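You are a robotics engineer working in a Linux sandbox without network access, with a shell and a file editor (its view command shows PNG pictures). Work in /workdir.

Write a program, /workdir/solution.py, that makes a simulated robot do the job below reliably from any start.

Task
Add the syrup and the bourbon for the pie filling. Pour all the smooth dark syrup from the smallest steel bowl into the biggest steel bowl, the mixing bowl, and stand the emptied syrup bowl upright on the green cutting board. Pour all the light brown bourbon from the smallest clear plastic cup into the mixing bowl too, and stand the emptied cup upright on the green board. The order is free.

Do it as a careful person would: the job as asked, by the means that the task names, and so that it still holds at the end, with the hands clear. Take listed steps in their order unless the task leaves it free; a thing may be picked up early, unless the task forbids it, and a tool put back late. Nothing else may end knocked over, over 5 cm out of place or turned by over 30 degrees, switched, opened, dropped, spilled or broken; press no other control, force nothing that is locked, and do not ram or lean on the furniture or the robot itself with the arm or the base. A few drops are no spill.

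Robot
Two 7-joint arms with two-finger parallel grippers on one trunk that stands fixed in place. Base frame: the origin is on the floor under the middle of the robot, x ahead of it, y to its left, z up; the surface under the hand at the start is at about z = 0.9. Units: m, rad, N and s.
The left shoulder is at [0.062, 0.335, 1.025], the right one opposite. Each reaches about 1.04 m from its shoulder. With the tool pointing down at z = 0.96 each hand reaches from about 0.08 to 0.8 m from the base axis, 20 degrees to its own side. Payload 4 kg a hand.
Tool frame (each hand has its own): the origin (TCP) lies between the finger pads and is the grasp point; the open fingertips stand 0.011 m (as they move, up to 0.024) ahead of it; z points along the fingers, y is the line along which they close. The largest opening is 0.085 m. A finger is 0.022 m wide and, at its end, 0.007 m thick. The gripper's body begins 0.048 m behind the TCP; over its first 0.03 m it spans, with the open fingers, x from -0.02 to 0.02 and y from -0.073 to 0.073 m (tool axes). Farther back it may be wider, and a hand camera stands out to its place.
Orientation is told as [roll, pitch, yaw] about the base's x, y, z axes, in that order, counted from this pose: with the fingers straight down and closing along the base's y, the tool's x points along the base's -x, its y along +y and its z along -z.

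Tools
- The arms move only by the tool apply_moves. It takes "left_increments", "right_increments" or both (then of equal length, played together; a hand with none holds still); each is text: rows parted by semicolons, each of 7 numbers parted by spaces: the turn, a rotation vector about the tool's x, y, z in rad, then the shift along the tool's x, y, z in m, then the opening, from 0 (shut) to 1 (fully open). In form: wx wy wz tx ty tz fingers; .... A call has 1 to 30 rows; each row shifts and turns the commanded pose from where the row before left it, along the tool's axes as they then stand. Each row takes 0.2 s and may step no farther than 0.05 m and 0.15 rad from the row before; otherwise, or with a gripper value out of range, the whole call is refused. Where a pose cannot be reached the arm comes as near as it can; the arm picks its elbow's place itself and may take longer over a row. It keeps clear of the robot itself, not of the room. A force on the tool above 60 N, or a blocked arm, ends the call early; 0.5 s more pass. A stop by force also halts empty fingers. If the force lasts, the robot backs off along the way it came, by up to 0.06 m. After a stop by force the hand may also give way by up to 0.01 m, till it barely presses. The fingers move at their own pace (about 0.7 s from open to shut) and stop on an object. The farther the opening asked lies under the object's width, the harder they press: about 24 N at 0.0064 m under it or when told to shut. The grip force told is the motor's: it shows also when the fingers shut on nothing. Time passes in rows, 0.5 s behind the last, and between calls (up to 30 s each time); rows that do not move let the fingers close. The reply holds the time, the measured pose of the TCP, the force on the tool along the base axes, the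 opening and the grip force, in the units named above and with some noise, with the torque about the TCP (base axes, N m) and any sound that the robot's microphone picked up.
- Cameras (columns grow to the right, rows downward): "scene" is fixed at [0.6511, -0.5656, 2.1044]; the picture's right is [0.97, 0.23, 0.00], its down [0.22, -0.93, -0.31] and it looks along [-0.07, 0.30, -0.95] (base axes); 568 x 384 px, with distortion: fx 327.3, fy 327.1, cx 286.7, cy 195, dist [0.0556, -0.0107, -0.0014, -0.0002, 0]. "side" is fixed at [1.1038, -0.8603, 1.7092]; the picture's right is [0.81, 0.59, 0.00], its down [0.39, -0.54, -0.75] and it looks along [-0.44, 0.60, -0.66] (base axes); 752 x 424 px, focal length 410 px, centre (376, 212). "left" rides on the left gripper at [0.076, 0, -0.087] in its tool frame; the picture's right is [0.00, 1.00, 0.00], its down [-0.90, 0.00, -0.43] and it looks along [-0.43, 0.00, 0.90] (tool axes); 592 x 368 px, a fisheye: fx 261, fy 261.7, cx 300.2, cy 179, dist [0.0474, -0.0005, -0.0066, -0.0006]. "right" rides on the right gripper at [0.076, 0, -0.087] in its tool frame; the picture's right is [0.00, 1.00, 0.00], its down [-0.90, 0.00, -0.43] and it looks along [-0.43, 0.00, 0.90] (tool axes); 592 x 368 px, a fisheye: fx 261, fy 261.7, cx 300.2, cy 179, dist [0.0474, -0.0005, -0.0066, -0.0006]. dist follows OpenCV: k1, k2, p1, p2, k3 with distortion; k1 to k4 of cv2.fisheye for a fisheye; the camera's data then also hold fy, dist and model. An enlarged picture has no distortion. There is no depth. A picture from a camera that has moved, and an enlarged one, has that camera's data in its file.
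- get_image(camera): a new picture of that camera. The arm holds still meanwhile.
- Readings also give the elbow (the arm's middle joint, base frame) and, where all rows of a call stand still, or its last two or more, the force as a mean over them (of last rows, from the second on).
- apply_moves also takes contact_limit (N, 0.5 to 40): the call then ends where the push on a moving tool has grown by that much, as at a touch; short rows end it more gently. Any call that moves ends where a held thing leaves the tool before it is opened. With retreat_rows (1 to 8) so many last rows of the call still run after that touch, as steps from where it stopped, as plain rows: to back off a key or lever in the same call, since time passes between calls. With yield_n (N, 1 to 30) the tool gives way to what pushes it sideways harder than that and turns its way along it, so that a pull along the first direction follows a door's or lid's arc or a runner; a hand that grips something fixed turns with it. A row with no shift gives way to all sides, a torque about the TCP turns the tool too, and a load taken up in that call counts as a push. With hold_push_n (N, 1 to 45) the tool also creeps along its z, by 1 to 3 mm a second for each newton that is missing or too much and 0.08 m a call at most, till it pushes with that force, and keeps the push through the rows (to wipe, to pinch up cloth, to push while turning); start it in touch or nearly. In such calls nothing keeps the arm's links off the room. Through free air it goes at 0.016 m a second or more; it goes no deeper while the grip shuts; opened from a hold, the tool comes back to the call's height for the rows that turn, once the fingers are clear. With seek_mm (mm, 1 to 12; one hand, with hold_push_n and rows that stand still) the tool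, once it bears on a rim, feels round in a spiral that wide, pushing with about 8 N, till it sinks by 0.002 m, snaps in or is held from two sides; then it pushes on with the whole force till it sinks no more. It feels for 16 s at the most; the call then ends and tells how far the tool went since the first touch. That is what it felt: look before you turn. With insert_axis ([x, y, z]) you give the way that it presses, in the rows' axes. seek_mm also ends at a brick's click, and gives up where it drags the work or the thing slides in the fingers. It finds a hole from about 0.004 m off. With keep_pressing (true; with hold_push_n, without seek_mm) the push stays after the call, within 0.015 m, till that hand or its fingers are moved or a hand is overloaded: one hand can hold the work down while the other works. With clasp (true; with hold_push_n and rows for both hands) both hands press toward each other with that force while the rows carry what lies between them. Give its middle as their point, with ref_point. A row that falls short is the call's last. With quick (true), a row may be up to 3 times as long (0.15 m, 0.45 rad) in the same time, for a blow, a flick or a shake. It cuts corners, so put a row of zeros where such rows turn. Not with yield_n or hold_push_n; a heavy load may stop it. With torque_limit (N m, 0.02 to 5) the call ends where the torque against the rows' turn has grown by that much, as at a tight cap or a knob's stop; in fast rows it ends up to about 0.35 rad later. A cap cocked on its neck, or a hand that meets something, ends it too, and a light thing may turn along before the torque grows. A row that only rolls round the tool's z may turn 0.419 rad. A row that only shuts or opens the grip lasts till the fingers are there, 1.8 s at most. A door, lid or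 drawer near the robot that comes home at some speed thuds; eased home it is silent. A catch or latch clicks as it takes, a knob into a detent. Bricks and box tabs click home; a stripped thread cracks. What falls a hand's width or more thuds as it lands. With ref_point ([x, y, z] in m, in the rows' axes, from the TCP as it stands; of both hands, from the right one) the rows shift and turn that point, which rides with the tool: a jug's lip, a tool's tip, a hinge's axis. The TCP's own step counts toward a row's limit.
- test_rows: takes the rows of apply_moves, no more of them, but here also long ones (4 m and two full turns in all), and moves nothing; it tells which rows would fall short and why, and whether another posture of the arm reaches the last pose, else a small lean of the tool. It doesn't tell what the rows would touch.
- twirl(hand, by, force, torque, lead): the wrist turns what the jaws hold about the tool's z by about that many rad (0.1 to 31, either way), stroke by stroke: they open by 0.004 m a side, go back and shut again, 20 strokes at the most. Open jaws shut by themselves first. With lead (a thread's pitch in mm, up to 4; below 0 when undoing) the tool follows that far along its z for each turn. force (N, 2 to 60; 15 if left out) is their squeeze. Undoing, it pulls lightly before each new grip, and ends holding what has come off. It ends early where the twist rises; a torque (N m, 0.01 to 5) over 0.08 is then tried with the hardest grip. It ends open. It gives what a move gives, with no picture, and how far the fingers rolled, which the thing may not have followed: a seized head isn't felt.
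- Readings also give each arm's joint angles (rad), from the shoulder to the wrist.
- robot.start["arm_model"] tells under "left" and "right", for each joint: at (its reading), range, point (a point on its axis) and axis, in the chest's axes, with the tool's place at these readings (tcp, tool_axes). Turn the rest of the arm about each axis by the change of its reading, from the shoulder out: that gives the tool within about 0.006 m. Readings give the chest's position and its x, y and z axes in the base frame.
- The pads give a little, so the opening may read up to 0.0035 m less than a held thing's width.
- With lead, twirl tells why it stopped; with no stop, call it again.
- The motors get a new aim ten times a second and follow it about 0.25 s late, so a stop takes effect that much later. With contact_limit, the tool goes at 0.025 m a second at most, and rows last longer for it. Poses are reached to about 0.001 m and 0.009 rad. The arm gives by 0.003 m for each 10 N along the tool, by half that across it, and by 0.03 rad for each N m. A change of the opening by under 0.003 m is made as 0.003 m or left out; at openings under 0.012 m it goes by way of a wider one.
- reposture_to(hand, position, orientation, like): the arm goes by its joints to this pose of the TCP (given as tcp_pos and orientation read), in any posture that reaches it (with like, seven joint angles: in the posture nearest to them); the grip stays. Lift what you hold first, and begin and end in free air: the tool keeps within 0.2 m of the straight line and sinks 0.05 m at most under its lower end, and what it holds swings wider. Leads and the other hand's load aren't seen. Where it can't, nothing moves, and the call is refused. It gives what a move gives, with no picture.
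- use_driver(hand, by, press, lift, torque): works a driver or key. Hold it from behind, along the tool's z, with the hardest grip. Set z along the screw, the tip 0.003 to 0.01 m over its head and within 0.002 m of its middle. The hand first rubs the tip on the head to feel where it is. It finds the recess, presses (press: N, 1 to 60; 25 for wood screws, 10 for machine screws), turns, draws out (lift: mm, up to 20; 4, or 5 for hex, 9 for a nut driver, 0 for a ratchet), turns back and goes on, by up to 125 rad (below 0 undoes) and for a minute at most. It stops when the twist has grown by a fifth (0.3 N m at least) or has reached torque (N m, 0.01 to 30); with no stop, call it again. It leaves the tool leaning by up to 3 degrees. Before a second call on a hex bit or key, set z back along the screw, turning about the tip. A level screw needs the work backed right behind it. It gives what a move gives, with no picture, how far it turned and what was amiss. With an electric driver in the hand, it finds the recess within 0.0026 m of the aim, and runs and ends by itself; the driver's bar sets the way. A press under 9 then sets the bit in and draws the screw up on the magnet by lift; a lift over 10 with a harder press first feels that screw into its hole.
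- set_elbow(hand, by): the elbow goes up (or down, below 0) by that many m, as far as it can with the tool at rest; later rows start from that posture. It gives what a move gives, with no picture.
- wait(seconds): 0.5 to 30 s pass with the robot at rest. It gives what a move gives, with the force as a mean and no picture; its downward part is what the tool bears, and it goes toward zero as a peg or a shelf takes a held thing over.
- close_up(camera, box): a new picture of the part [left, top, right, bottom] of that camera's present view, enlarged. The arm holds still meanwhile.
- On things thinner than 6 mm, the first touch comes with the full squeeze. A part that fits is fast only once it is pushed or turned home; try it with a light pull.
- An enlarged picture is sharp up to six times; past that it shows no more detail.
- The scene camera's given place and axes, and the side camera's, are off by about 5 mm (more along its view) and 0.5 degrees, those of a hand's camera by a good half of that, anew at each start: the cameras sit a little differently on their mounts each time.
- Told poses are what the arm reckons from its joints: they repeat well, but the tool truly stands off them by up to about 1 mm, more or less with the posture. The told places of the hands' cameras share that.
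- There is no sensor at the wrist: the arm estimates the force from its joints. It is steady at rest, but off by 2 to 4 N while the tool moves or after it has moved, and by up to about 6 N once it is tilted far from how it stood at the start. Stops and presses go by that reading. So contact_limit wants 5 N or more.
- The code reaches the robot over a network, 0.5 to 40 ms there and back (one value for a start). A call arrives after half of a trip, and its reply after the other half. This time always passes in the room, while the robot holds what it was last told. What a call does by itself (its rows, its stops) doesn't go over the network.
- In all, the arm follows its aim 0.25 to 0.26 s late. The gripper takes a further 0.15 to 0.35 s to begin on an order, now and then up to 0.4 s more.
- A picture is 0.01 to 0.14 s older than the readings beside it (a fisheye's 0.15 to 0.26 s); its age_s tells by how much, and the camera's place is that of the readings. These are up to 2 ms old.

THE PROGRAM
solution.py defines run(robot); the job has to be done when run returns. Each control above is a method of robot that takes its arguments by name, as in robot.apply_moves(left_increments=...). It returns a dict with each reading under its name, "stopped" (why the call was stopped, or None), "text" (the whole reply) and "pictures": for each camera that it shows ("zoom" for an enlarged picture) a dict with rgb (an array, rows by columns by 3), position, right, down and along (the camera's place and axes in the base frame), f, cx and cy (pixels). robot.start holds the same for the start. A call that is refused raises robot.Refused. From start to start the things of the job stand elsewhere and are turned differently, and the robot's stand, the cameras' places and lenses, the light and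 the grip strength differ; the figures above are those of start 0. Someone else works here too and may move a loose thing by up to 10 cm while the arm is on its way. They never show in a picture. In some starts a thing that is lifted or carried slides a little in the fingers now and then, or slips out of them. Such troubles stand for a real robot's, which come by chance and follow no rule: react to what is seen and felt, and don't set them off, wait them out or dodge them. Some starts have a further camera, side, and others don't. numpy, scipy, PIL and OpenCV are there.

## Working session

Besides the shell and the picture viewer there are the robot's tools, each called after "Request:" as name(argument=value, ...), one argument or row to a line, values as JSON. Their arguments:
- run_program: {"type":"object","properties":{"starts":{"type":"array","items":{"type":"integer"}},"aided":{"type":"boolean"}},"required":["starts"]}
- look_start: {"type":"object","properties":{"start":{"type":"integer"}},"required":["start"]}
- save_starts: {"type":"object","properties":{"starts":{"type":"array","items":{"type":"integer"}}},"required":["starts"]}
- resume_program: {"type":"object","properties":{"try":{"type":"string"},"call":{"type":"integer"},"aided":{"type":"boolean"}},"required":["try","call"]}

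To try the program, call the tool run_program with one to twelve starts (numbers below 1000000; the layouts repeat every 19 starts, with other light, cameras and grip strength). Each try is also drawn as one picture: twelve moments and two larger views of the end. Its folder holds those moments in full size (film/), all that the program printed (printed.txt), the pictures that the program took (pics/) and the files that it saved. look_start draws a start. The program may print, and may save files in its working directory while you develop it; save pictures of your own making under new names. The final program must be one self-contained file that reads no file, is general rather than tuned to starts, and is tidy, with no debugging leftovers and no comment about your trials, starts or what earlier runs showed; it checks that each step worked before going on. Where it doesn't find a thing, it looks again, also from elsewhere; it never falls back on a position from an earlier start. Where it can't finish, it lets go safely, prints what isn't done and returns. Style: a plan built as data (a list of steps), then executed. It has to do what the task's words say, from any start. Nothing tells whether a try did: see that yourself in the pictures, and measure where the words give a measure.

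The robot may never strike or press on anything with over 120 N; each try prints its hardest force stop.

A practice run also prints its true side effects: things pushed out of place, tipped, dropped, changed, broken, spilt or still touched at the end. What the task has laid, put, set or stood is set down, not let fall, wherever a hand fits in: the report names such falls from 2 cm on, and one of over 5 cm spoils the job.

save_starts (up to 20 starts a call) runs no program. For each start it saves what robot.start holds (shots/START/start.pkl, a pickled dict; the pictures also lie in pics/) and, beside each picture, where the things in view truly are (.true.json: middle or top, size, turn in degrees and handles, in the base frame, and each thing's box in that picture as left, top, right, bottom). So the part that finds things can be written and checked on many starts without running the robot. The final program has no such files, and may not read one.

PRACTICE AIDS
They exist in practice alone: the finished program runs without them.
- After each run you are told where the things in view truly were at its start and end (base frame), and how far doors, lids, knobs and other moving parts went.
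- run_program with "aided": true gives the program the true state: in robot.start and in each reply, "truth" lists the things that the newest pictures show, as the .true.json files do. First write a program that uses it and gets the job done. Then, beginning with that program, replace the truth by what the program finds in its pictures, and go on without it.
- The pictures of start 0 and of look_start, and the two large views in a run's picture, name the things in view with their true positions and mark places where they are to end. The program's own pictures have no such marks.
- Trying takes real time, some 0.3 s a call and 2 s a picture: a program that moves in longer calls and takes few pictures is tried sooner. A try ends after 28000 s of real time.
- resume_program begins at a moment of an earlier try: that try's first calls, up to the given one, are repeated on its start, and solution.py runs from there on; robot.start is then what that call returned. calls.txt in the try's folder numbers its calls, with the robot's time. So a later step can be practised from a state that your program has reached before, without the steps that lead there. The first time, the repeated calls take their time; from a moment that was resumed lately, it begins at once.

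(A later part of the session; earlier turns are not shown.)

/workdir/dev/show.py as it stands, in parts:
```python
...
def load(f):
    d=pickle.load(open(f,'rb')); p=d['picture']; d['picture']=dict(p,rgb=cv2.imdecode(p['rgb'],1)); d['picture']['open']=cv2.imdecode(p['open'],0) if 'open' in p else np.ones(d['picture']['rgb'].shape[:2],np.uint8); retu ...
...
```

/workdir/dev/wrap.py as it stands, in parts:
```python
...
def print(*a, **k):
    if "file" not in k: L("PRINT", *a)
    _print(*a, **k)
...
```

View /workdir/runs/040_start5032/film.png

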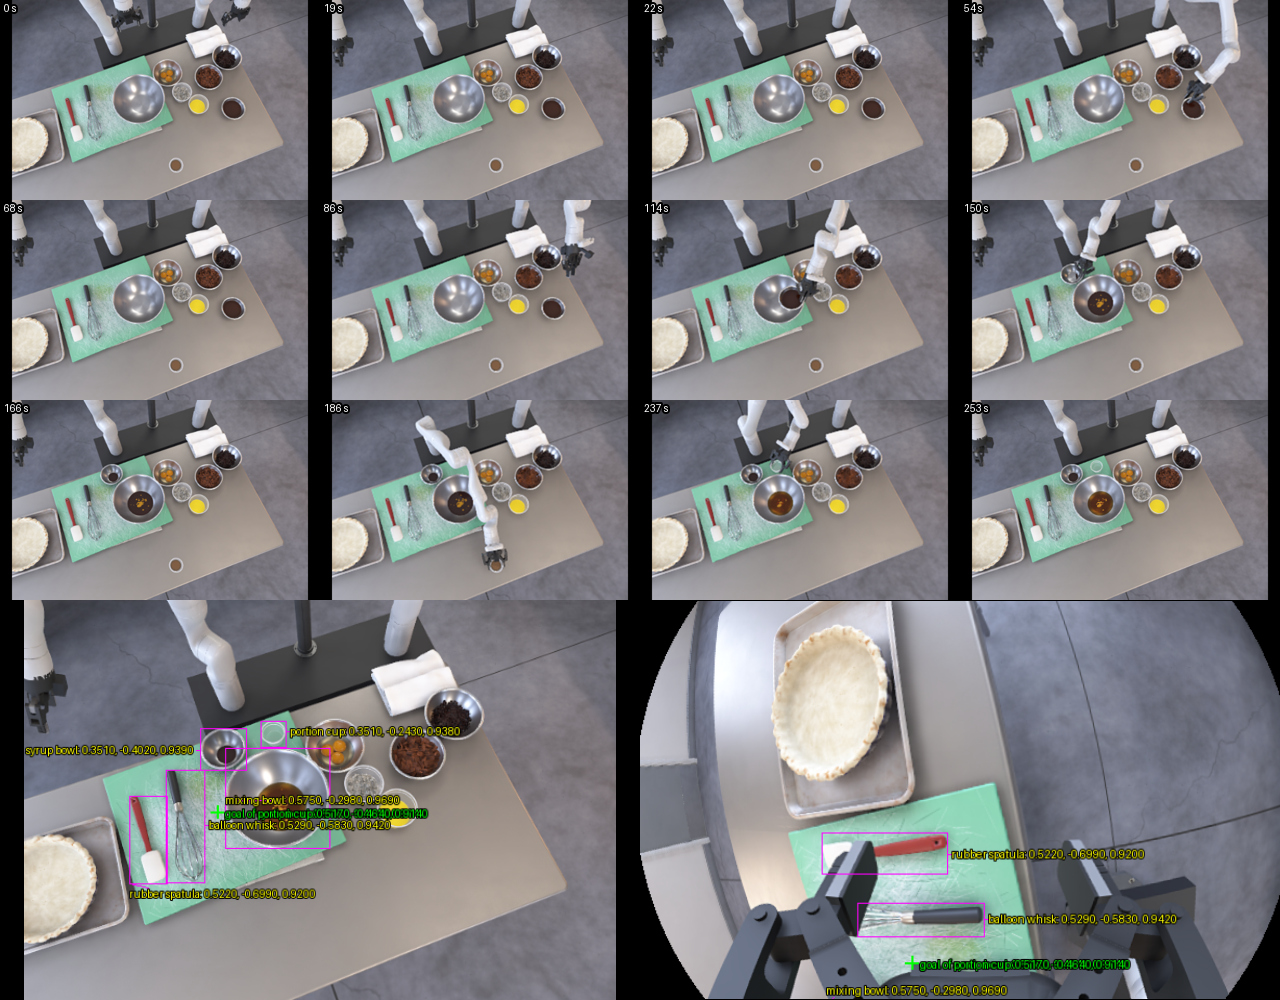

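```bash
cd /workdir && ls runs/040_start5032/film runs/040_start5032/pics | head -80; head -40 runs/040_start5032/calls.txt | cut -c1-200
```

```text
runs/040_start5032/film:
00_0s.png
01_19s.png
02_22s.png
03_54s.png
04_68s.png
05_86s.png
06_114s.png
07_150s.png
08_166s.png
09_186s.png
10_237s.png
11_253s.png

runs/040_start5032/pics:
000_left.json
000_left.png
000_right.json
000_right.png
000_scene.json
000_scene.png
000_side.json
000_side.png
001_scene.json
001_scene.png
002_zoom.json
002_zoom.png
003_zoom.json
003_zoom.png
004_zoom.json
004_zoom.png
005_zoom.json
005_zoom.png
011_scene.json
011_scene.png
012_zoom.json
012_zoom.png
013_scene.json
013_scene.png
014_zoom.json
014_zoom.png
015_scene.json
015_scene.png
016_zoom.json
016_zoom.png
017_scene.json
017_scene.png
018_zoom.json
018_zoom.png
019_scene.json
019_scene.png
020_zoom.json
020_zoom.png
021_scene.json
021_scene.png
026_scene.json
026_scene.png
027_zoom.json
027_zoom.png
029_zoom.json
029_zoom.png
033_zoom.json
033_zoom.png
040_scene.json
040_scene.png
041_zoom.json
041_zoom.png
042_scene.json
042_scene.png
043_zoom.json
043_zoom.png
044_scene.json
044_scene.png
045_zoom.json
045_zoom.png
046_scene.json
046_scene.png
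047_zoom.json
047_zoom.png
048_scene.json
1 0.3 s get_image
2 0.5 s close_up
3 0.6 s close_up
4 0.7 s close_up
5 0.7 s close_up
6 1.9 s apply_moves
7 9.3 s reposture_to
8 19.4 s reposture_to
9 19.4 s get_image
10 19.5 s close_up
11 19.7 s get_image
12 19.8 s close_up
13 19.9 s get_image
14 21.2 s close_up
15 21.2 s get_image
16 22.2 s close_up
17 22.2 s get_image
18 22.3 s close_up
19 22.5 s get_image
20 42.7 s reposture_to
21 44.2 s apply_moves
22 45.2 s wait
23 45.2 s get_image
24 46.3 s close_up
25 48.9 s apply_moves
26 48.9 s close_up
27 49.9 s apply_moves
28 53.9 s apply_moves
29 53.9 s close_up
30 55.4 s wait
31 57.9 s apply_moves
32 60.2 s apply_moves
33 67.5 s reposture_to
34 67.5 s get_image
35 67.7 s close_up
36 67.8 s get_image
37 69.0 s close_up
38 69.0 s get_image
39 70.2 s close_up
40 70.2 s get_image
```

View /tmp/ends39.png

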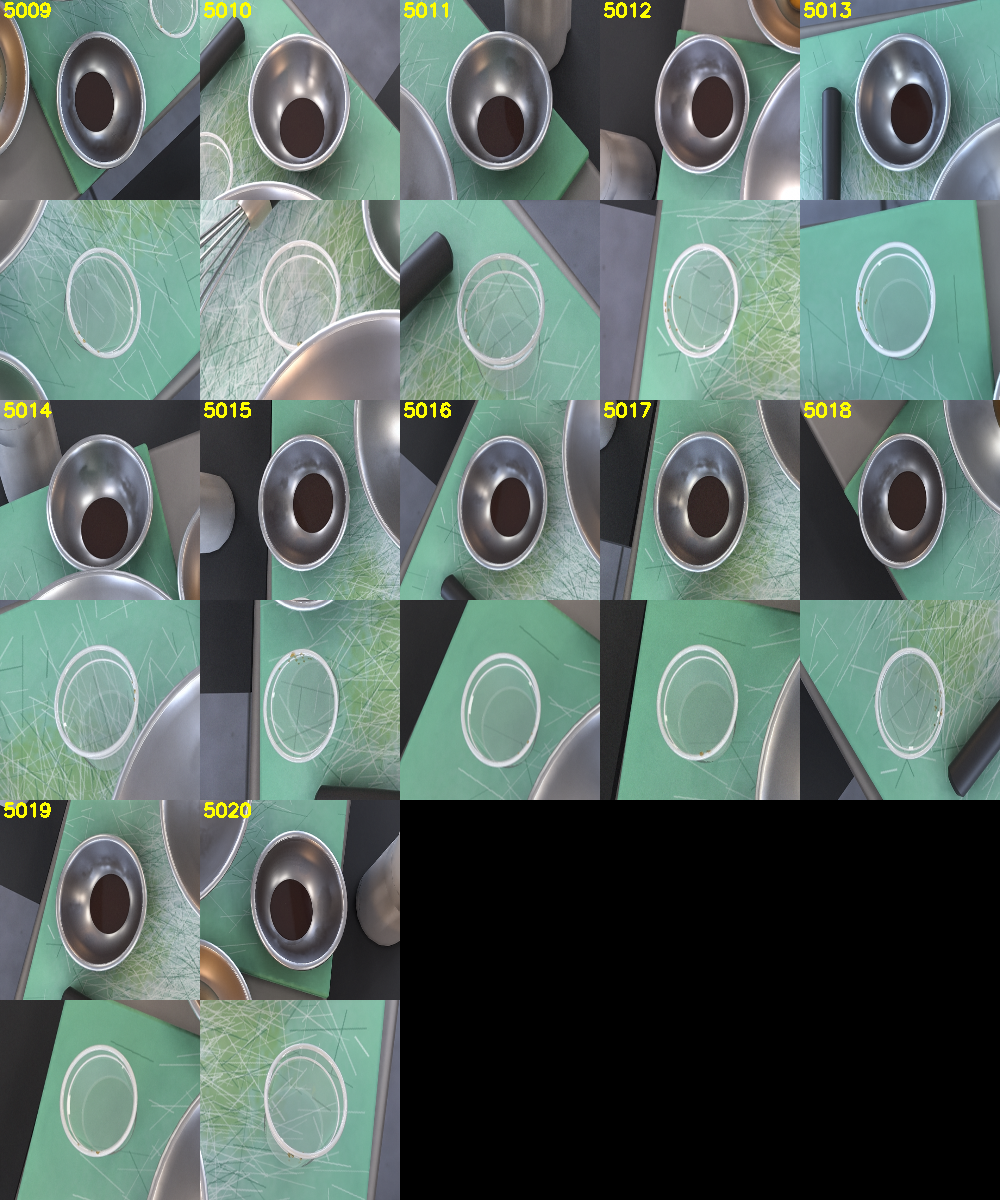

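View /tmp/ends40.png

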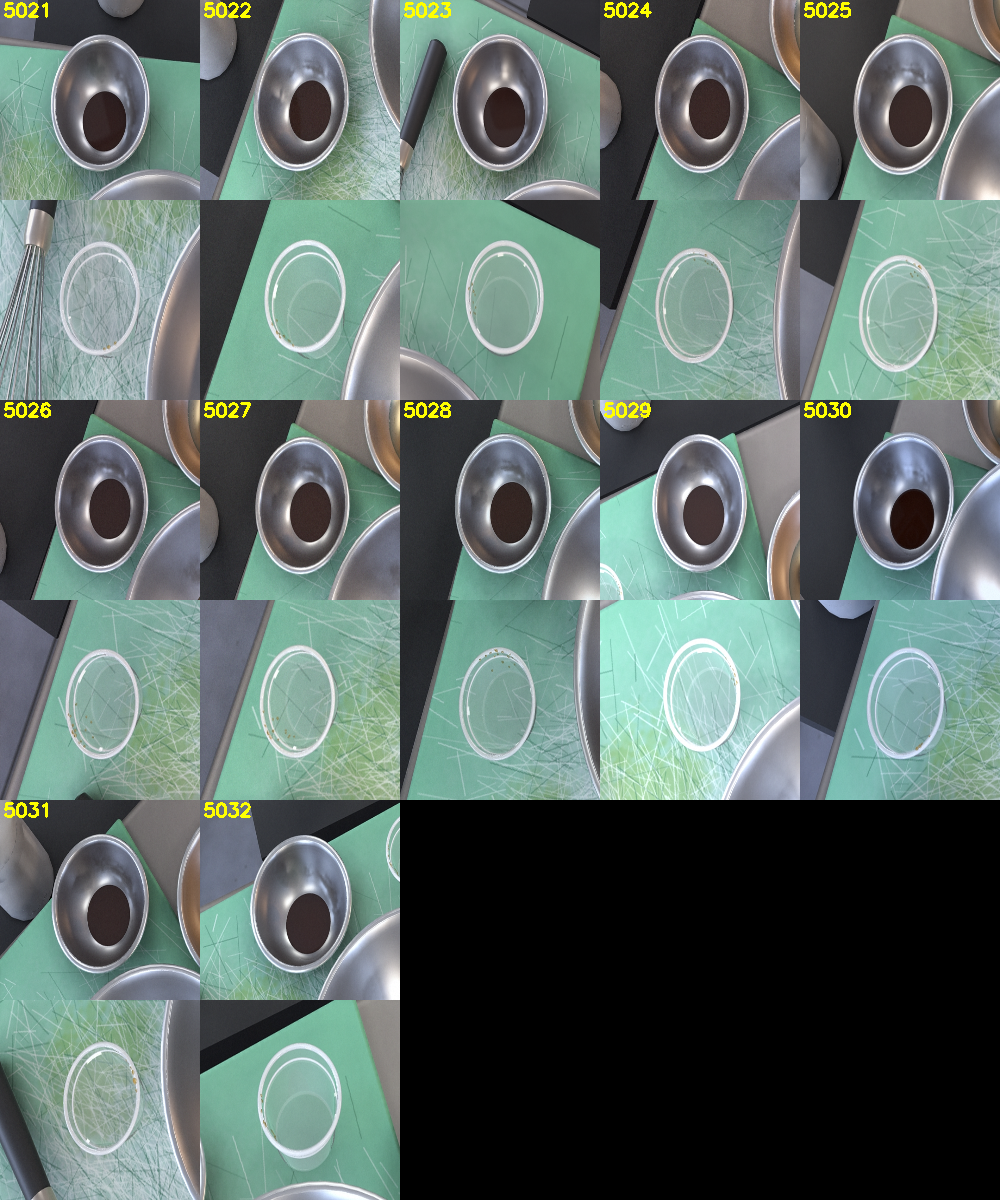

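```bash
cd /workdir && cat dev/ends.py; ls dev; ls runs | wc -l; grep -n "SYRUP\|syrup" solution.py | head -40; ls shots | head -3; python - <<'E'
import json,glob
f=sorted(glob.glob('shots/*/pics/*scene*.true.json'))[0]
d=json.load(open(f))
for t in (d if isinstance(d,list) else d.get('things',d)):
    print(t)
E
```

```text
import sys,glob,cv2,numpy as np
rows=[]
for d in sys.argv[2:]:
    z=sorted(glob.glob(d+'/pics/*_zoom.png'))
    ims=[cv2.resize(cv2.imread(z[i]),(200,200)) for i in (-3,-1)]
    t=np.vstack(ims); cv2.putText(t,d.split('start')[-1],(3,16),0,0.6,(0,255,255),2); rows.append(t)
while len(rows)%5: rows.append(np.zeros_like(rows[0]))
cv2.imwrite(sys.argv[1],np.vstack([np.hstack(rows[i:i+5]) for i in range(0,len(rows),5)]))
__pycache__
a.txt
ana1.py
b.txt
build.sh
core.py
diag.py
ends.py
grid.py
kin.py
m0.png
m1.png
m2.png
m3.png
mont.py
null.py
p1_geometry.py
p2_vision.py
p3_planning.py
p4_body.py
p5_job.py
prof.py
ring0.py
ring1.py
show.py
t_3014.py
t_3014b.py
t_3017.py
t_50.py
t_all.py
t_board.py
t_board2.py
t_drift.py
t_elb.py
t_fill.py
t_fing.py
t_fing2.py
t_fing3.py
t_held.py
t_margin.py
t_mask.py
t_mast.py
t_mc.py
t_mix.py
t_moved.py
t_near.py
t_p3.py
t_plan.py
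t_res.py
t_round.py
t_sink.py
t_slide.py
t_why.py
t_why3.py
v.png
wrap.py
wrap2.py
wrap3.py
wrap4.py
184
1:"""Pour the syrup and the bourbon into the mixing bowl and stand both vessels on the green board.
175:SYRUP_BOWL = Vessel(
176:    "syrup bowl", 0.0645, 0.0035, 0.048, wall=((0.068, 0), (0.055, 0.025), (0.033, 0.048)),
1250:        for thing in (SYRUP_BOWL, BOURBON_CUP):
1414:    Step("pick up the syrup bowl", Cook.pick_up, SYRUP_BOWL, {"held", "stood"}),
1415:    Step("pour the syrup into the mixing bowl", Cook.pour, SYRUP_BOWL, {"emptied"}),
1416:    Step("stand the syrup bowl on the board", Cook.stand, SYRUP_BOWL, {"stood"}),
1420:    Step("see the empty syrup bowl on the board", Cook.inspect, SYRUP_BOWL, {"inspected"}),
0
1
10
{'name': 'syrup bowl', 'centre': [0.793, 0.238, 0.924], 'size': [0.125, 0.125, 0.049], 'yaw': -93.0, 'tilt': 0, 'foot_top_z': [0.9, 0.949], 'box': [350, 91, 385, 121]}
{'name': 'mixing bowl', 'centre': [0.525, -0.248, 0.969], 'size': [0.281, 0.281, 0.109], 'yaw': 90.0, 'tilt': 0, 'foot_top_z': [0.914, 1.024], 'box': [231, 161, 316, 242]}
{'name': 'green cutting board', 'top': [0.467, -0.414, 0.914], 'size': [0.56, 0.42], 'yaw': 90.0}
{'name': 'portion cup', 'centre': [0.855, 0.101, 0.923], 'size': [0.07, 0.068, 0.046], 'yaw': 119.0, 'tilt': 0, 'foot_top_z': [0.9, 0.946], 'box': [368, 131, 388, 151]}
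{'name': 'egg bowl', 'centre': [0.408, -0.03, 0.929], 'size': [0.171, 0.171, 0.057], 'yaw': 90.0, 'tilt': 0, 'foot_top_z': [0.9, 0.957], 'box': [235, 124, 282, 167]}
{'name': 'egg yolk', 'centre': [0.396, -0.05, 0.909], 'corners': [[0.377, -0.039, 0.908], [0.385, -0.069, 0.908], [0.414, -0.061, 0.909], [0.407, -0.032, 0.91]], 'top_z': 0.918, 'box': [250, 150, 260, 159]}
{'name': 'egg yolk', 'centre': [0.397, -0.009, 0.909], 'corners': [[0.382, -0.025, 0.907], [0.411, -0.024, 0.907], [0.412, 0.006, 0.906], [0.386, 0.009, 0.908]], 'top_z': 0.918, 'box': [253, 141, 263, 150]}
{'name': 'egg yolk', 'centre': [0.432, -0.03, 0.909], 'corners': [[0.411, -0.033, 0.908], [0.431, -0.052, 0.909], [0.453, -0.03, 0.908], [0.432, -0.009, 0.909]], 'top_z': 0.918, 'box': [260, 147, 270, 157]}
{'name': 'pecan bowl', 'centre': [0.52, 0.195, 0.926], 'size': [0.159, 0.159, 0.052], 'yaw': 90.0, 'tilt': 0, 'foot_top_z': [0.9, 0.952], 'box': [278, 84, 320, 121]}
{'name': 'side towel', 'centre': [0.275, 0.301, 0.919], 'corners': [[0.192, 0.415, 0.894], [0.189, 0.183, 0.932], [0.36, 0.187, 0.919], [0.361, 0.414, 0.914]], 'top_z': 0.954, 'own_corners': [[0.189, 0.183, 0.932], [0.227, 0.198, 0.925], [0.308, 0.196, 0.932], [0.302, 0.191, 0.927]], 'lies_open': 0.15, 'box': [222, 48, 271, 103]}
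{'name': 'sugar cup', 'centre': [0.56, 0.002, 0.938], 'size': [0.11, 0.107, 0.076], 'yaw': 90.0, 'tilt': 0, 'foot_top_z': [0.9, 0.976], 'box': [283, 130, 314, 162]}
{'name': 'chocolate chip bowl', 'centre': [0.438, 0.354, 0.929], 'size': [0.171, 0.171, 0.057], 'yaw': 90.0, 'tilt': 0, 'foot_top_z': [0.9, 0.957], 'box': [266, 47, 309, 85]}
```

```bash
cd /workdir && python - <<'E'
from PIL import Image, ImageDraw
r='runs/040_start5032/'
ims=[]
for n in ['film/02_22s.png','film/04_68s.png']:
    im=Image.open(r+n).convert('RGB'); print(im.size)
    w,h=im.size
    c=im.crop((int(w*.55),int(h*.3),int(w*.9),int(h*.72))).resize((500,400),Image.LANCZOS)
    ImageDraw.Draw(c).text((4,4),n,fill='yellow'); ims.append(c)
for n in ['pics/029_zoom.png','pics/033_zoom.png']:
    c=Image.open(r+n).convert('RGB').resize((500,400)); ImageDraw.Draw(c).text((4,4),n,fill='yellow'); ims.append(c)
o=Image.new('RGB',(1000,800))
for i,c in enumerate(ims): o.paste(c,((i%2)*500,(i//2)*400))
o.save('/tmp/c5032.png')
E
```

```text
(640, 400)
(640, 400)
```

View /tmp/c5032.png

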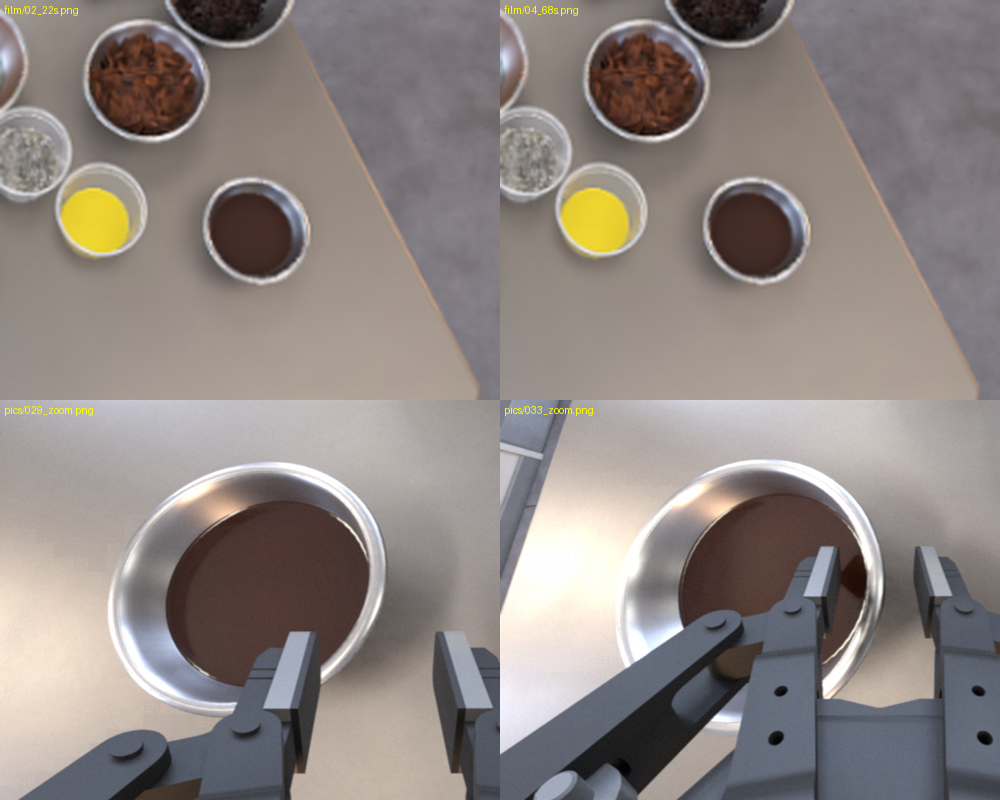

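```bash
cd /workdir && sed -n 150,200p solution.py; grep -n "no longer where" solution.py; cat dev/t_res.py | head -60
```

```text
@dataclass(frozen=True, eq=False)
class Vessel:
    name: str
    rim: float              # radius of the middle of the rolled rim
    bead: float             # half the rolled rim's width
    height: float           # of the rim over the foot
    wall: tuple = ()        # radius and depth under the rim, down to the foot
    rings: tuple = ()       # radius and depth of the circles that show from above
    grips: tuple = ()
    opening: float = 1.0    # of the fingers on the way in and out
    squeeze: float = 0.0    # the opening asked to hold it; thin plastic cracks in a full squeeze
    held_width: tuple = ()  # the least and the most that the fingers read on it
    give: float = 0.0       # how far the fingers may close on it before that tells of a slide
    film: float = 0.0       # the most of its mouth that shows brown once it is emptied

    @property
    def radius(self):
        return self.rim + self.bead

    @property
    def outline(self):
        return np.vstack([circle(radius, -depth, 10) for radius, depth in self.wall])


MIXING_BOWL = Vessel("mixing bowl", 0.143, 0.004, 0.108)
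SYRUP_BOWL = Vessel(
    "syrup bowl", 0.0645, 0.0035, 0.048, wall=((0.068, 0), (0.055, 0.025), (0.033, 0.048)),
    rings=((0.0675, 0.001), (0.0645, 0), (0.0615, 0.001)),
    grips=tuple(rim_pinch(side * slant, cost) for side in (-1, 1)
                for slant, cost in ((40, 0), (28, 1), (50, 2))),
    opening=0.35, squeeze=0.0, held_width=(0.002, 0.014), give=0.0012, film=0.42)
BOURBON_CUP = Vessel(
    "bourbon cup", 0.035, 0.002, 0.045, wall=((0.037, 0), (0.026, 0.045)),
    rings=((0.0365, 0.001), (0.0335, 0.001), (0.031, 0.008), (0.025, 0.044)),
    grips=tuple(side_clasp(dip, cost) for dip, cost in ((45, 0), (35, 0.3), (55, 0.3), (25, 1.5),
                                                        (60, 0.7), (65, 1), (17, 4))),
    opening=1.0, squeeze=0.74, held_width=(0.0642, 0.078), give=0.004, film=0.2)


# ---------------------------------------------------------------- pictures

SEARCH_MIDDLE, SEARCH_HALF = np.array([0.65, -0.1]), (0.55, 0.75)
LEAST_SEEN = 0.55           # a rim of which less shows counts for less


def project(picture, points):
    offset = points - picture["position"]
    x, y, z = (offset @ picture[axis] for axis in ("right", "down", "along"))
    k = picture.get("dist")
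    if picture.get("model") == "fisheye":
        off_axis = np.hypot(x, y) + 1e-9
927:        raise Trouble(f"the {vessel.name} is no longer where it was")
from show import *
import glob
ims=[]
for r in sys.argv[1:]:
    ds=[load(g) for g in sorted(glob.glob('../runs/'+r+'/d_*_measure.pkl'))]
    ds=[d for d in ds if d['vessel']=='syrup bowl' and d['found'][1]<-0.1]
    for d in [[x for x in ds if x['camera'] in HANDS][-1:],[x for x in ds if x['camera'] not in HANDS][-1:]]:
        if not d: continue
        d=d[0]; pl=Plan(d['picture'],pose(position=d['found']-0.0465*Z),0.06,0.0004); im=pl.rgb[...,::-1].astype(np.uint8).copy()
        for rr in (0.03,0.035): cv2.circle(im,tuple(int(x) for x in pl.middle),int(rr/0.0004),(0,255,0),1)
        cv2.putText(im,r[:3]+' '+r[9:]+' '+d['camera'],(5,20),0,0.6,(0,255,255),2); ims.append(im)
montage(ims,5,260)
```

```bash
cd /workdir && sed -n 1020,1451p solution.py
```

```text
            if vessel is not without:
                obstacles.add_disc(middle, vessel.radius, middle[2] + 0.002)
        for middle, radius in self.others:
            obstacles.add_disc(middle, radius + 0.003, middle[2] + 0.002)
        return obstacles

    def spots(self, vessel, area, floor, spacing):
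        """Rows of x, y, z and cost for the roomiest places in an area of the obstacles' grid."""
        grid = Obstacles.grid()
        edge = cv2.distanceTransform(area.astype(np.uint8), cv2.DIST_L2, 5)
        to_edge = edge * Obstacles.CELL - EDGE_MARGIN - vessel.wall[-1][0]
        to_things = self.obstacles(vessel).distance(np.dstack([grid, np.zeros(Obstacles.SHAPE)]))
        room = np.where(to_edge > 0, np.minimum(to_things - vessel.radius, to_edge + 0.02), 0)
        spots, left = [], room.copy()
        while len(spots) < 24 and left.max() > 0.005:
            cell = np.unravel_index(left.argmax(), left.shape)
            spots.append([*grid[cell], floor, shortfall(room[cell], 0.035, 0.01)])
            left[apart(grid, grid[cell]) < spacing] = 0
        if not spots:
            raise Awkward(f"there is no room to stand the {vessel.name}")
        return np.array(spots)

    def board_spots(self, vessel):
        spots = self.spots(vessel, inside(self.corners, Obstacles.grid()), BOARD_Z, 0.022)
        spots[:, 3] += self.tolls[apart(spots[:, None], self.tolls).argmin(axis=1), 2]
        return spots

    def table_spots(self, vessel, place):
        """Those between the board and a place that is known to be on the table."""
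        grid = Obstacles.grid()
        known = np.vstack([self.corners, place + circle(vessel.radius, 0, 8)])
        between = Delaunay(known[:, :2]).find_simplex(grid) >= 0
        return self.spots(vessel, between & ~inside(self.corners, grid, -0.02), TABLE_Z, 0.03)


# ---------------------------------------------------------------- the steps

LEAST_SQUEEZE = 6.0         # a hold that has grown looser than this is tightened
MOST_NEW_HOLDS = 2          # that are taken on one vessel because it slid
MOST_TROUBLES = 6           # with one vessel, before it is given up


@dataclass
class Hold:
    hand: str
    vessel: Vessel
    grip: Grip
    held: np.ndarray        # the vessel's frame in the tool's axes
    origin: np.ndarray      # the vessel's frame where it was taken up
    width: float            # what the fingers read when they closed
    slid: bool = False


class Cook:
    """Carries out the steps of the plan, and keeps the facts that they have brought about."""

    def __init__(self, robot):
        self.body = Body(robot)
        self.kitchen = Kitchen(self.body)
        self.facts = defaultdict(set)
        self.hold = None
        self.grips_tried, self.new_holds = Counter(), Counter()

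    def planner(self, hand, vessel):
        other = HANDS[hand == "left"]
        links = np.vstack(self.body.arms[other].links(self.body.joints(other)))
        return Planner(self.body.arms[hand], self.kitchen.obstacles(vessel), links)

    def move(self, hand, goal, **options):
        stopped = self.body.move(hand, goal, **options)
        if stopped:
            raise Trouble(f"the {hand} hand didn't get there: {stopped}")

    def clear_view(self):
        for hand in HANDS:
            self.body.park(hand)

    def track_mixing_bowl(self):
        """Returns how far it has moved since it was last seen."""
        cameras = [*self.kitchen.fixed_cameras, *HANDS]
        return np.linalg.norm(self.kitchen.track(MIXING_BOWL, cameras, MOVED_AT_MOST)[0])

    def glance_at_mixing_bowl(self):
        """The same before a move above its rim, where the arm may be hiding it."""
        with suppress(Trouble):
            self.track_mixing_bowl()

    # -- holding

    def in_fingers(self):
        return self.hold is not None and self.body.squeeze(self.hold.hand) > 1.5

    def check_hold(self):
        """Makes sure of the hold and notes a slide in the fingers. Returns the brown share."""
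        hold, vessel = self.hold, self.hold.vessel
        if not self.in_fingers():
            raise Trouble(f"the {vessel.name} has slipped out of the fingers")
        if self.body.squeeze(hold.hand) < LEAST_SQUEEZE:
            self.body.set_fingers(hold.hand, max(self.body.opening[hold.hand] - 0.036, 0))
        tool = self.body.tool(hold.hand)
        view = carried(tool @ hold.held, circle(vessel.radius + 0.02, 0, 16))
        picture = self.body.close_up(hold.hand, view)
        score, seat = seat_in_fingers(picture, vessel, tool, hold.held)
        shift, swing = gap_between(np.linalg.inv(hold.held), np.linalg.inv(seat))
        if score > SURE_RIM and (shift > 0.012 or swing > 0.21):
            hold.held, hold.slid = seat, True
        hold.slid |= hold.width - self.body.width(hold.hand) > vessel.give
        return brown_share(picture, vessel, tool @ seat)

    def check_hold_for_pouring(self):
        """The same, but a full vessel that has slid is to be stood and taken anew."""
        self.check_hold()
        vessel = self.hold.vessel
        if (self.hold.slid and "emptied" not in self.facts[vessel]
                and self.new_holds[vessel] < MOST_NEW_HOLDS):
            self.new_holds[vessel] += 1
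            raise Awkward(f"the {vessel.name} has slid in the fingers")

    def lift(self):
        """Takes the held vessel gently up to carrying height."""
        hand, vessel, held = self.hold.hand, self.hold.vessel, self.hold.held
        for stop in self.planner(hand, vessel).lift_stops(vessel, held, self.body.tool(hand)):
            self.move(hand, stop, speed=0.04)

    def set_down(self, frame):
        """Lowers the held vessel into this frame until it is felt to stand, and lets go."""
        hold, body = self.hold, self.body
        hand, vessel = hold.hand, hold.vessel
        down = frame @ np.linalg.inv(hold.held)
        near, _ = self.planner(hand, vessel).lift_stops(vessel, hold.held, down)
        self.move(hand, near, speed=0.08)
        self.check_hold()
        down = frame @ np.linalg.inv(hold.held)
        self.move(hand, shifted(down, 0.033 * Z), speed=0.05)
        for limit in (5, 8):
            body.move(hand, shifted(down, -0.01 * Z), speed=0.02, contact_limit=limit)
            height = body.tool(hand)[2, 3] - down[2, 3]
            if height < 0.007:
                break
        if height > 0.026:
            raise Trouble(f"the {vessel.name} met something before it was down")
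        self.kitchen.rims[vessel] = frame[:3, 3]
        self.facts[vessel].discard("dropped")
        self.let_go()

    def let_go(self):
        """Opens the fingers and, near the table, draws them back the way they came."""
        hand, vessel = self.hold.hand, self.hold.vessel
        self.body.set_fingers(hand, vessel.opening)
        self.hold = None
        self.body.loads.clear()
        self.facts[vessel].discard("held")
        self.draw_back(hand)

    def draw_back(self, hand):
        tool = self.body.tool(hand)
        if tool[2, 3] < BOARD_Z + MIXING_BOWL.height:
            back = self.body.arms[hand].drawn_in(backed(tool, LOOK_BACK), FAR_REACH)
            self.move(hand, back, speed=0.08)

    def put_down(self, spots_for):
        """Stands the held vessel on one of these spots that is still free with the hand over it."""
        hold, body, kitchen = self.hold, self.body, self.kitchen
        hand, vessel, way = hold.hand, hold.vessel, None
        for _ in range(6):
            self.glance_at_mixing_bowl()
            kitchen.scan_board()
            planner, joints = self.planner(hand, vessel), body.joints(hand)
            if way and way.cost < UNFIT and planner.allows(joints, way.stops, vessel, hold.held):
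                return self.set_down(way.stops[-1] @ hold.held)
            way = planner.stand(vessel, hold.held, joints, body.tool(hand), spots_for(vessel))
            if way.cost < UNFIT:
                self.move(hand, way.stops[0], speed=0.12)
            elif not body.raise_elbow(hand, 0.04):
                break
        raise Awkward(f"no free place is in reach for the {vessel.name}")

    def carry_back(self):
        """Holds the vessel over the place where it was taken up."""
        hold = self.hold
        down = hold.origin @ np.linalg.inv(hold.held)
        _, high = self.planner(hold.hand, hold.vessel).lift_stops(hold.vessel, hold.held, down)
        self.move(hold.hand, high, speed=0.1)

    def put_aside(self):
        """Stands the held vessel on the board, else near it, where more grips reach it.

        It goes back to its old place if neither can be done, or if it slid while still over that.
        """
        hold, kitchen = self.hold, self.kitchen
        old_place = hold.origin[:3, 3]
        if not hold.slid or apart((self.body.tool(hold.hand) @ hold.held)[:3, 3], old_place) > 0.15:
            for spots_for in (kitchen.board_spots, partial(kitchen.table_spots, place=old_place)):
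                with suppress(Awkward):
                    return self.put_down(spots_for)
        self.carry_back()
        self.set_down(hold.origin)

    def recover(self, take_anew):
        """After trouble: the vessel held at carrying height, or else stood and the hands clear."""
        self.body.rest(1)
        if self.in_fingers():
            self.lift()
            if not take_anew:
                return
            self.put_aside()
        elif self.hold:
            facts = self.facts[self.hold.vessel]
            facts |= {"dropped"} if "emptied" in facts else {"dropped", "fell full"}
            print(f"The {self.hold.vessel.name} fell from the fingers.")
            self.let_go()
        else:
            for hand in HANDS:
                self.draw_back(hand)
        self.clear_view()

    # -- the plan's actions

    def look_round(self, vessel):
        self.kitchen.find(vessel)
        self.kitchen.align_fixed_cameras()
        self.clear_view()
        self.kitchen.find_board()
        self.facts[vessel].add("found")

    def survey(self, vessel):
        """Sees anew where the vessel and all that may be in its way stand."""
        kitchen = self.kitchen
        self.clear_view()
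        kitchen.find(MIXING_BOWL)
        for thing in (SYRUP_BOWL, BOURBON_CUP):
            try:
                kitchen.find(thing, full="emptied" not in self.facts[thing])
            except Trouble:
                if thing is vessel:
                    raise
        self.clear_view()
        kitchen.find_board()
        kitchen.others = []
        kitchen.note_others()

    def choose_grip(self, vessel):
        """Hand, grip, way in and way to pour that serve best for picking, pouring and standing."""
        middle, mixing = self.kitchen.rims[vessel], self.kitchen.rims[MIXING_BOWL]
        planners = {hand: self.planner(hand, vessel) for hand in HANDS}
        picks = [(planners[hand].pick(vessel, grip, middle), hand, grip)
                 for hand, grip in product(HANDS, vessel.grips)]
        spots, best, least = self.kitchen.board_spots(vessel), None, np.inf
        for pick, hand, grip in sorted(picks, key=lambda choice: choice[0].cost):
            if pick.cost >= min(least, UNFIT):
                break
            held = np.linalg.inv(grip.tool)
            pour = planners[hand].pour(vessel, grip, held, pick.last_joints, pick.stops[-1], mixing)
            stand = planners[hand].stand(vessel, held, pour.last_joints, pour.stops[0], spots)
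            cost = pick.cost + pour.cost + stand.cost + 6 * self.grips_tried[hand, grip]
            if cost < least:
                best, least = (hand, grip, pick, pour), cost
        if best is None:
            raise Trouble(f"the {vessel.name} is out of reach")
        return best

    def leave_room(self, vessel, later):
        """Puts a toll on the spots where the vessel would make the later one hard to stand."""
        kitchen, tolls = self.kitchen, []
        hand, grip, _, pour = self.choose_grip(later)
        held, place = np.linalg.inv(grip.tool), kitchen.rims[vessel]
        for spot in kitchen.board_spots(vessel):
            kitchen.rims[vessel], cost = spot[:3] + vessel.height * Z, UNFIT
            with suppress(Awkward):
                cost = self.planner(hand, later).stand(later, held, pour.last_joints, pour.stops[0],
                                                       kitchen.board_spots(later)).cost
            tolls.append([*spot[:2], np.clip(cost - 3, 0, 25)])
        kitchen.rims[vessel], kitchen.tolls = place, np.array(tolls)

    def approach(self, hand, vessel, way):
        """Brings the open fingers round the vessel, aiming anew at each stop. Returns the grasp."""
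        body, kitchen = self.body, self.kitchen
        body.reposture(hand, way.first_joints)
        body.set_fingers(hand, vessel.opening)
        kitchen.note_others()
        stops = np.array(way.stops[1:4])
        for span in (0.035, 0.02):
            stops = shifted(stops, kitchen.track(vessel, [hand], span)[0])
            ahead = [body.tool(hand), *stops]
            if not self.planner(hand, vessel).allows(body.joints(hand), ahead, vessel):
                raise Trouble(f"the way to the {vessel.name} is no longer free")
            self.move(hand, stops[0], speed=0.15)
        self.move(hand, stops[1], contact_limit=8)
        if np.linalg.norm(kitchen.track(vessel, [hand], 0.02)[0]) > 0.012:
            raise Trouble(f"the {vessel.name} has moved")
        return stops[1]

    def pick_up(self, vessel):
        body, facts = self.body, self.facts[vessel]
        self.survey(vessel)
        if "emptied" in facts and "dropped" not in facts and self.kitchen.is_on_board(vessel):
            facts.add("stood")
            return
        self.kitchen.tolls = NO_TOLLS
        for later in self.kitchen.rims.keys() - {vessel, MIXING_BOWL}:
            if "stood" not in self.facts[later]:
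                with suppress(Trouble):
                    self.leave_room(vessel, later)
        hand, grip, way, _ = self.choose_grip(vessel)
        self.grips_tried[hand, grip] += 1
        origin = self.approach(hand, vessel, way) @ np.linalg.inv(grip.tool)
        body.set_fingers(hand, vessel.squeeze)
        least, most = vessel.held_width
        if not least < body.width(hand) < most:
            body.set_fingers(hand, vessel.opening)
            raise Trouble(f"the fingers didn't close on the {vessel.name}")
        held = np.linalg.inv(body.tool(hand)) @ origin
        self.hold = Hold(hand, vessel, grip, held, origin, body.width(hand))
        body.loads[hand] = [*held[:3, 3], vessel.radius + 0.01]
        del self.kitchen.rims[vessel]
        facts.add("held")
        self.lift()
        self.check_hold_for_pouring()

    def carry_over(self, vessel):
        """Holds the vessel over the mixing bowl. Returns the tool's poses for any tilts."""
        hold, body, hand = self.hold, self.body, self.hold.hand
        self.glance_at_mixing_bowl()
        for _ in range(4):
            held, mixing = hold.held, self.kitchen.rims[MIXING_BOWL]
            planner = self.planner(hand, vessel)
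            way = planner.pour(vessel, hold.grip, held, body.joints(hand), body.tool(hand), mixing)
            if way.cost >= UNFIT:
                raise Awkward(f"the {vessel.name} can't be tilted over the mixing bowl from here")
            over, lip, bearing = way.stops
            self.move(hand, over, speed=0.12)
            self.check_hold_for_pouring()
            try:
                moved = self.track_mixing_bowl()
            except Trouble:         # the arm hides it
                self.carry_back()
                moved = self.track_mixing_bowl()
                self.move(hand, over, speed=0.12)
            if moved < 0.015 and hold.held is held:
                return lambda tilts: planner.pouring(vessel, held, mixing, lip, bearing, tilts)
        raise Trouble(f"the {vessel.name} doesn't come to rest over the mixing bowl")

    def pour(self, vessel):
        hold, body = self.hold, self.body
        tilted = self.carry_over(vessel)
        stopped = body.play(hold.hand, tilted(FULL_TILT * eased(50)))
        if not stopped:
            for _ in range(4):
                body.rest(4)
                if self.check_hold() < 0.05:
                    break
            self.facts[vessel].add("emptied")
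        if self.in_fingers():
            tilt = min(lean_of(body.tool(hold.hand) @ hold.held), FULL_TILT)
            stopped = body.play(hold.hand, tilted(tilt * (1 - eased(28)))) or stopped
        if stopped:
            raise Awkward(f"the tilting was stopped: {stopped}")
        self.check_hold()

    def stand(self, vessel):
        hand = self.hold.hand
        self.put_down(self.kitchen.board_spots)
        self.confirm(vessel, self.kitchen.track(vessel, [hand], 0.025)[1])

    def confirm(self, vessel, brown):
        """Notes the just seen vessel as stood, if it is on the board and empty."""
        if brown > vessel.film:
            self.facts[vessel].discard("emptied")
            raise Trouble(f"the {vessel.name} is not empty")
        if not self.kitchen.is_on_board(vessel):
            raise Trouble(f"the {vessel.name} is not on the board")
        self.facts[vessel].add("stood")

    def inspect(self, vessel):
        """With the hands clear, sees that the vessel still stands as it should."""
        self.facts[vessel].discard("stood")
        self.clear_view()
        self.kitchen.find_board()
        self.confirm(vessel, self.kitchen.track(vessel, self.kitchen.fixed_cameras, 0.025)[1])
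        self.facts[vessel].add("inspected")


# ---------------------------------------------------------------- the plan

@dataclass
class Step:
    words: str
    action: Callable
    vessel: Vessel
    unless: set             # the step is open until one of these facts holds for its vessel


PLAN = [
    Step("find the mixing bowl and the board", Cook.look_round, MIXING_BOWL, {"found"}),
    Step("pick up the syrup bowl", Cook.pick_up, SYRUP_BOWL, {"held", "stood"}),
    Step("pour the syrup into the mixing bowl", Cook.pour, SYRUP_BOWL, {"emptied"}),
    Step("stand the syrup bowl on the board", Cook.stand, SYRUP_BOWL, {"stood"}),
    Step("pick up the bourbon cup", Cook.pick_up, BOURBON_CUP, {"held", "stood"}),
    Step("pour the bourbon into the mixing bowl", Cook.pour, BOURBON_CUP, {"emptied"}),
    Step("stand the bourbon cup on the board", Cook.stand, BOURBON_CUP, {"stood"}),
    Step("see the empty syrup bowl on the board", Cook.inspect, SYRUP_BOWL, {"inspected"}),
    Step("see the empty bourbon cup on the board", Cook.inspect, BOURBON_CUP, {"inspected"}),
]


def run(robot):
    cook, troubles = Cook(robot), Counter()

    def open_steps():
        return [step for step in PLAN if not step.unless & cook.facts[step.vessel]]

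    while troubles[MIXING_BOWL] < MOST_TROUBLES:
        step = next((step for step in open_steps() if troubles[step.vessel] < MOST_TROUBLES), None)
        if step is None or cook.hold and cook.hold.vessel is not step.vessel:
            break
        try:
            step.action(cook, step.vessel)
            continue
        except (Trouble, robot.Refused) as trouble:
            print(f"Trouble in the step '{step.words}': {trouble}.")
            troubles[step.vessel] += 1
            take_anew = isinstance(trouble, Awkward) or troubles[step.vessel] == MOST_TROUBLES
        for _ in range(3):
            try:
                cook.recover(take_anew)
                break
            except (Trouble, robot.Refused) as trouble:
                print(f"Trouble in getting clear: {trouble}.")
    faults = [f"Not done: {step.words}." for step in open_steps()]
    faults += [f"Perhaps not all poured: the {vessel.name} fell while full and may have spilt."
               for vessel, facts in cook.facts.items() if "fell full" in facts]
    print("\n".join(faults) or "The job is done.")
```

```bash
cd /workdir && sed -n 895,930p solution.py; grep -n "def measure" -A48 solution.py | head -120; grep -n "SURE_RIM\|FULL_TILT" solution.py | head; cat runs/040_start5032/pics/033_zoom.json; cat dev/show.py | head -40
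```

```text
        self.corners = None     # of the board
        self.covered = None     # the cells of the board's flat picture that something lies on
        self.slim = self.bulky = np.zeros((0, 3))
        self.tolls = NO_TOLLS   # rows of x, y and the cost of taking the board's room there

    def rim_height(self, vessel, middle):
        on_board = self.corners is not None and inside(self.corners, middle)
        return (BOARD_Z if on_board or vessel is MIXING_BOWL else TABLE_Z) + vessel.height

    def is_on_board(self, vessel):
        return bool(inside(self.corners, self.rims[vessel], vessel.wall[-1][0] + EDGE_MARGIN / 2))

    def measure(self, camera, vessel, guess, span):
        """Score, middle and brown share of the standing vessel, from a close look at a guess."""
        frame = pose(position=[*guess[:2], self.rim_height(vessel, guess)])
        view = carried(frame, circle(vessel.radius + span + 0.005, 0, 16))
        picture = self.body.close_up(camera, view)
        score, frame = rim_near(picture, vessel, frame, span)
        return score, frame[:3, 3], brown_share(picture, vessel, frame)

    def track(self, vessel, cameras, span):
        """Sees the vessel anew near its last place. Returns its shift and its brown share."""
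        if vessel not in self.rims:
            raise Trouble(f"the {vessel.name} has been lost from sight")
        before = self.rims[vessel]
        for camera in cameras:
            score, middle, brown = self.measure(camera, vessel, before, span)
            if score > LIKELY_RIM:
                self.rims[vessel] = middle
                return middle - before, brown
            if score > PART_OF_RIM and apart(middle, before) < 0.08 * span:
                return np.zeros(3), brown
        raise Trouble(f"the {vessel.name} is no longer where it was")

    def views(self):
        """Pictures of the table: from the fixed cameras, then from the hands held over it."""
907:    def measure(self, camera, vessel, guess, span):
908-        """Score, middle and brown share of the standing vessel, from a close look at a guess."""
909-        frame = pose(position=[*guess[:2], self.rim_height(vessel, guess)])
910-        view = carried(frame, circle(vessel.radius + span + 0.005, 0, 16))
911-        picture = self.body.close_up(camera, view)
912-        score, frame = rim_near(picture, vessel, frame, span)
913-        return score, frame[:3, 3], brown_share(picture, vessel, frame)
914-
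915-    def track(self, vessel, cameras, span):
916-        """Sees the vessel anew near its last place. Returns its shift and its brown share."""
917-        if vessel not in self.rims:
918-            raise Trouble(f"the {vessel.name} has been lost from sight")
919-        before = self.rims[vessel]
920-        for camera in cameras:
921-            score, middle, brown = self.measure(camera, vessel, before, span)
922-            if score > LIKELY_RIM:
923-                self.rims[vessel] = middle
924-                return middle - before, brown
925-            if score > PART_OF_RIM and apart(middle, before) < 0.08 * span:
926-                return np.zeros(3), brown
927-        raise Trouble(f"the {vessel.name} is no longer where it was")
928-
929-    def views(self):
930-        """Pictures of the table: from the fixed cameras, then from the hands held over it."""
931-        for camera in self.fixed_cameras:
932-            yield camera, self.body.picture(camera)
933-        for hand, aside in product(HANDS, np.radians([-35, 10])):
934-            arm = self.body.arms[hand]
935-            heading = turn_about(Z, aside * np.sign(arm.shoulder[1]))
936-            goal = pose(heading, arm.shoulder) @ tool_dipping(np.radians(45), [0.5, 0, 0.25])
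937-            self.body.park(HANDS[hand == "left"])
938-            self.body.reposture(hand, arm.posture(goal[None])[0][0])
939-            yield hand, self.body.picture(hand)
940-
941-    def candidates(self, picture, vessel):
942-        """Places in a wide picture that may be the vessel's, the likeliest first."""
943-        flat = table_flat(picture, TABLE_Z + vessel.height + 0.007)
944-        places = [middle for _, middle in flat.rings(vessel.rim - 0.001, 0.3)]
945-        if vessel is MIXING_BOWL:
946-            return places[:2]
947-        taken = [(rim, thing.radius) for thing, rim in self.rims.items() if thing is not vessel]
948-        taken += [thing for thing in round_things(picture) if thing[1] > vessel.radius + 0.006]
949-        return [place for place in places
950-                if all(apart(place, middle) > radius for middle, radius in taken)][:4]
951-
952-    def find(self, vessel, full=False):
953-        """Seeks the standing vessel everywhere; with full, brown liquid in it speaks for it."""
954-        last = [self.rims.pop(vessel)] if vessel in self.rims else []
955-        for camera, wide in self.views():
548:FULL_TILT = np.radians(112)
696:        tilting = self.pouring(vessel, held, mixing, lips, ways, np.linspace(0, FULL_TILT, 13))
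879:SURE_RIM = 0.58             # the least roundness that tells a rim from other round things
959:                if score > SURE_RIM:
1124:        if score > SURE_RIM and (shift > 0.012 or swing > 0.21):
1365:        stopped = body.play(hold.hand, tilted(FULL_TILT * eased(50)))
1373:            tilt = min(lean_of(body.tool(hold.hand) @ hold.held), FULL_TILT)
{"position": [0.6953, 0.1999, 1.0499], "right": [-0.9396, -0.0161, -0.342], "down": [0.0683, 0.97, -0.2334], "along": [0.3355, -0.2426, -0.9103], "f": 385.3, "cx": 443.1, "cy": 172.6, "age_s": 0.185}import sys,pickle,cv2,numpy as np
from core import *
V={v.name:v for v in (SYRUP_BOWL,BOURBON_CUP,MIXING_BOWL)}
def load(f):
    d=pickle.load(open(f,'rb')); p=d['picture']; d['picture']=dict(p,rgb=cv2.imdecode(p['rgb'],1)); d['picture']['open']=cv2.imdecode(p['open'],0) if 'open' in p else np.ones(d['picture']['rgb'].shape[:2],np.uint8); return d
def ring(im,pic,frame,r,col,s=1):
    for p in project(pic,carried(frame,circle(r,0,60)))*s: cv2.circle(im,tuple(int(x) for x in p),1,col,-1)
def montage(ims,cols,w,out='v.png'):
    ims=[cv2.resize(im,(w,int(im.shape[0]*w/im.shape[1])),interpolation=cv2.INTER_AREA) for im in ims]
    rows=[]
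    for i in range(0,len(ims),cols):
        r=ims[i:i+cols]; h=max(x.shape[0] for x in r)
        r=[np.pad(x,((0,h-x.shape[0]),(0,0),(0,0))) for x in r]
        r+= [np.zeros_like(r[0])]*(cols-len(r)); rows.append(np.hstack(r))
    cv2.imwrite(out,np.vstack(rows))
if __name__=='__main__':
    ims=[]
    for f in sys.argv[3:]:
        d=load(f); pic=d['picture']; im=pic['rgb'][...,::-1].copy(); v=V[d['vessel']]
        fr=d['found'] if np.shape(d['found'])==(4,4) else pose(position=d['found'])
        ring(im,pic,fr,v.rim,(0,0,255))
        if 'frame' in d: ring(im,pic,d['frame'],v.rim,(0,255,0))
        elif d['true']: ring(im,pic,pose(position=[*d['true']['centre'][:2],fr[2,3]]),v.rim,(0,255,0))
        cv2.putText(im,f.split('/')[-2][4:]+' '+f.split('/')[-1][2:5],(5,25),0,0.8,(0,255,255),2)
        ims.append(im)
    montage(ims,int(sys.argv[1]),int(sys.argv[2]))
```

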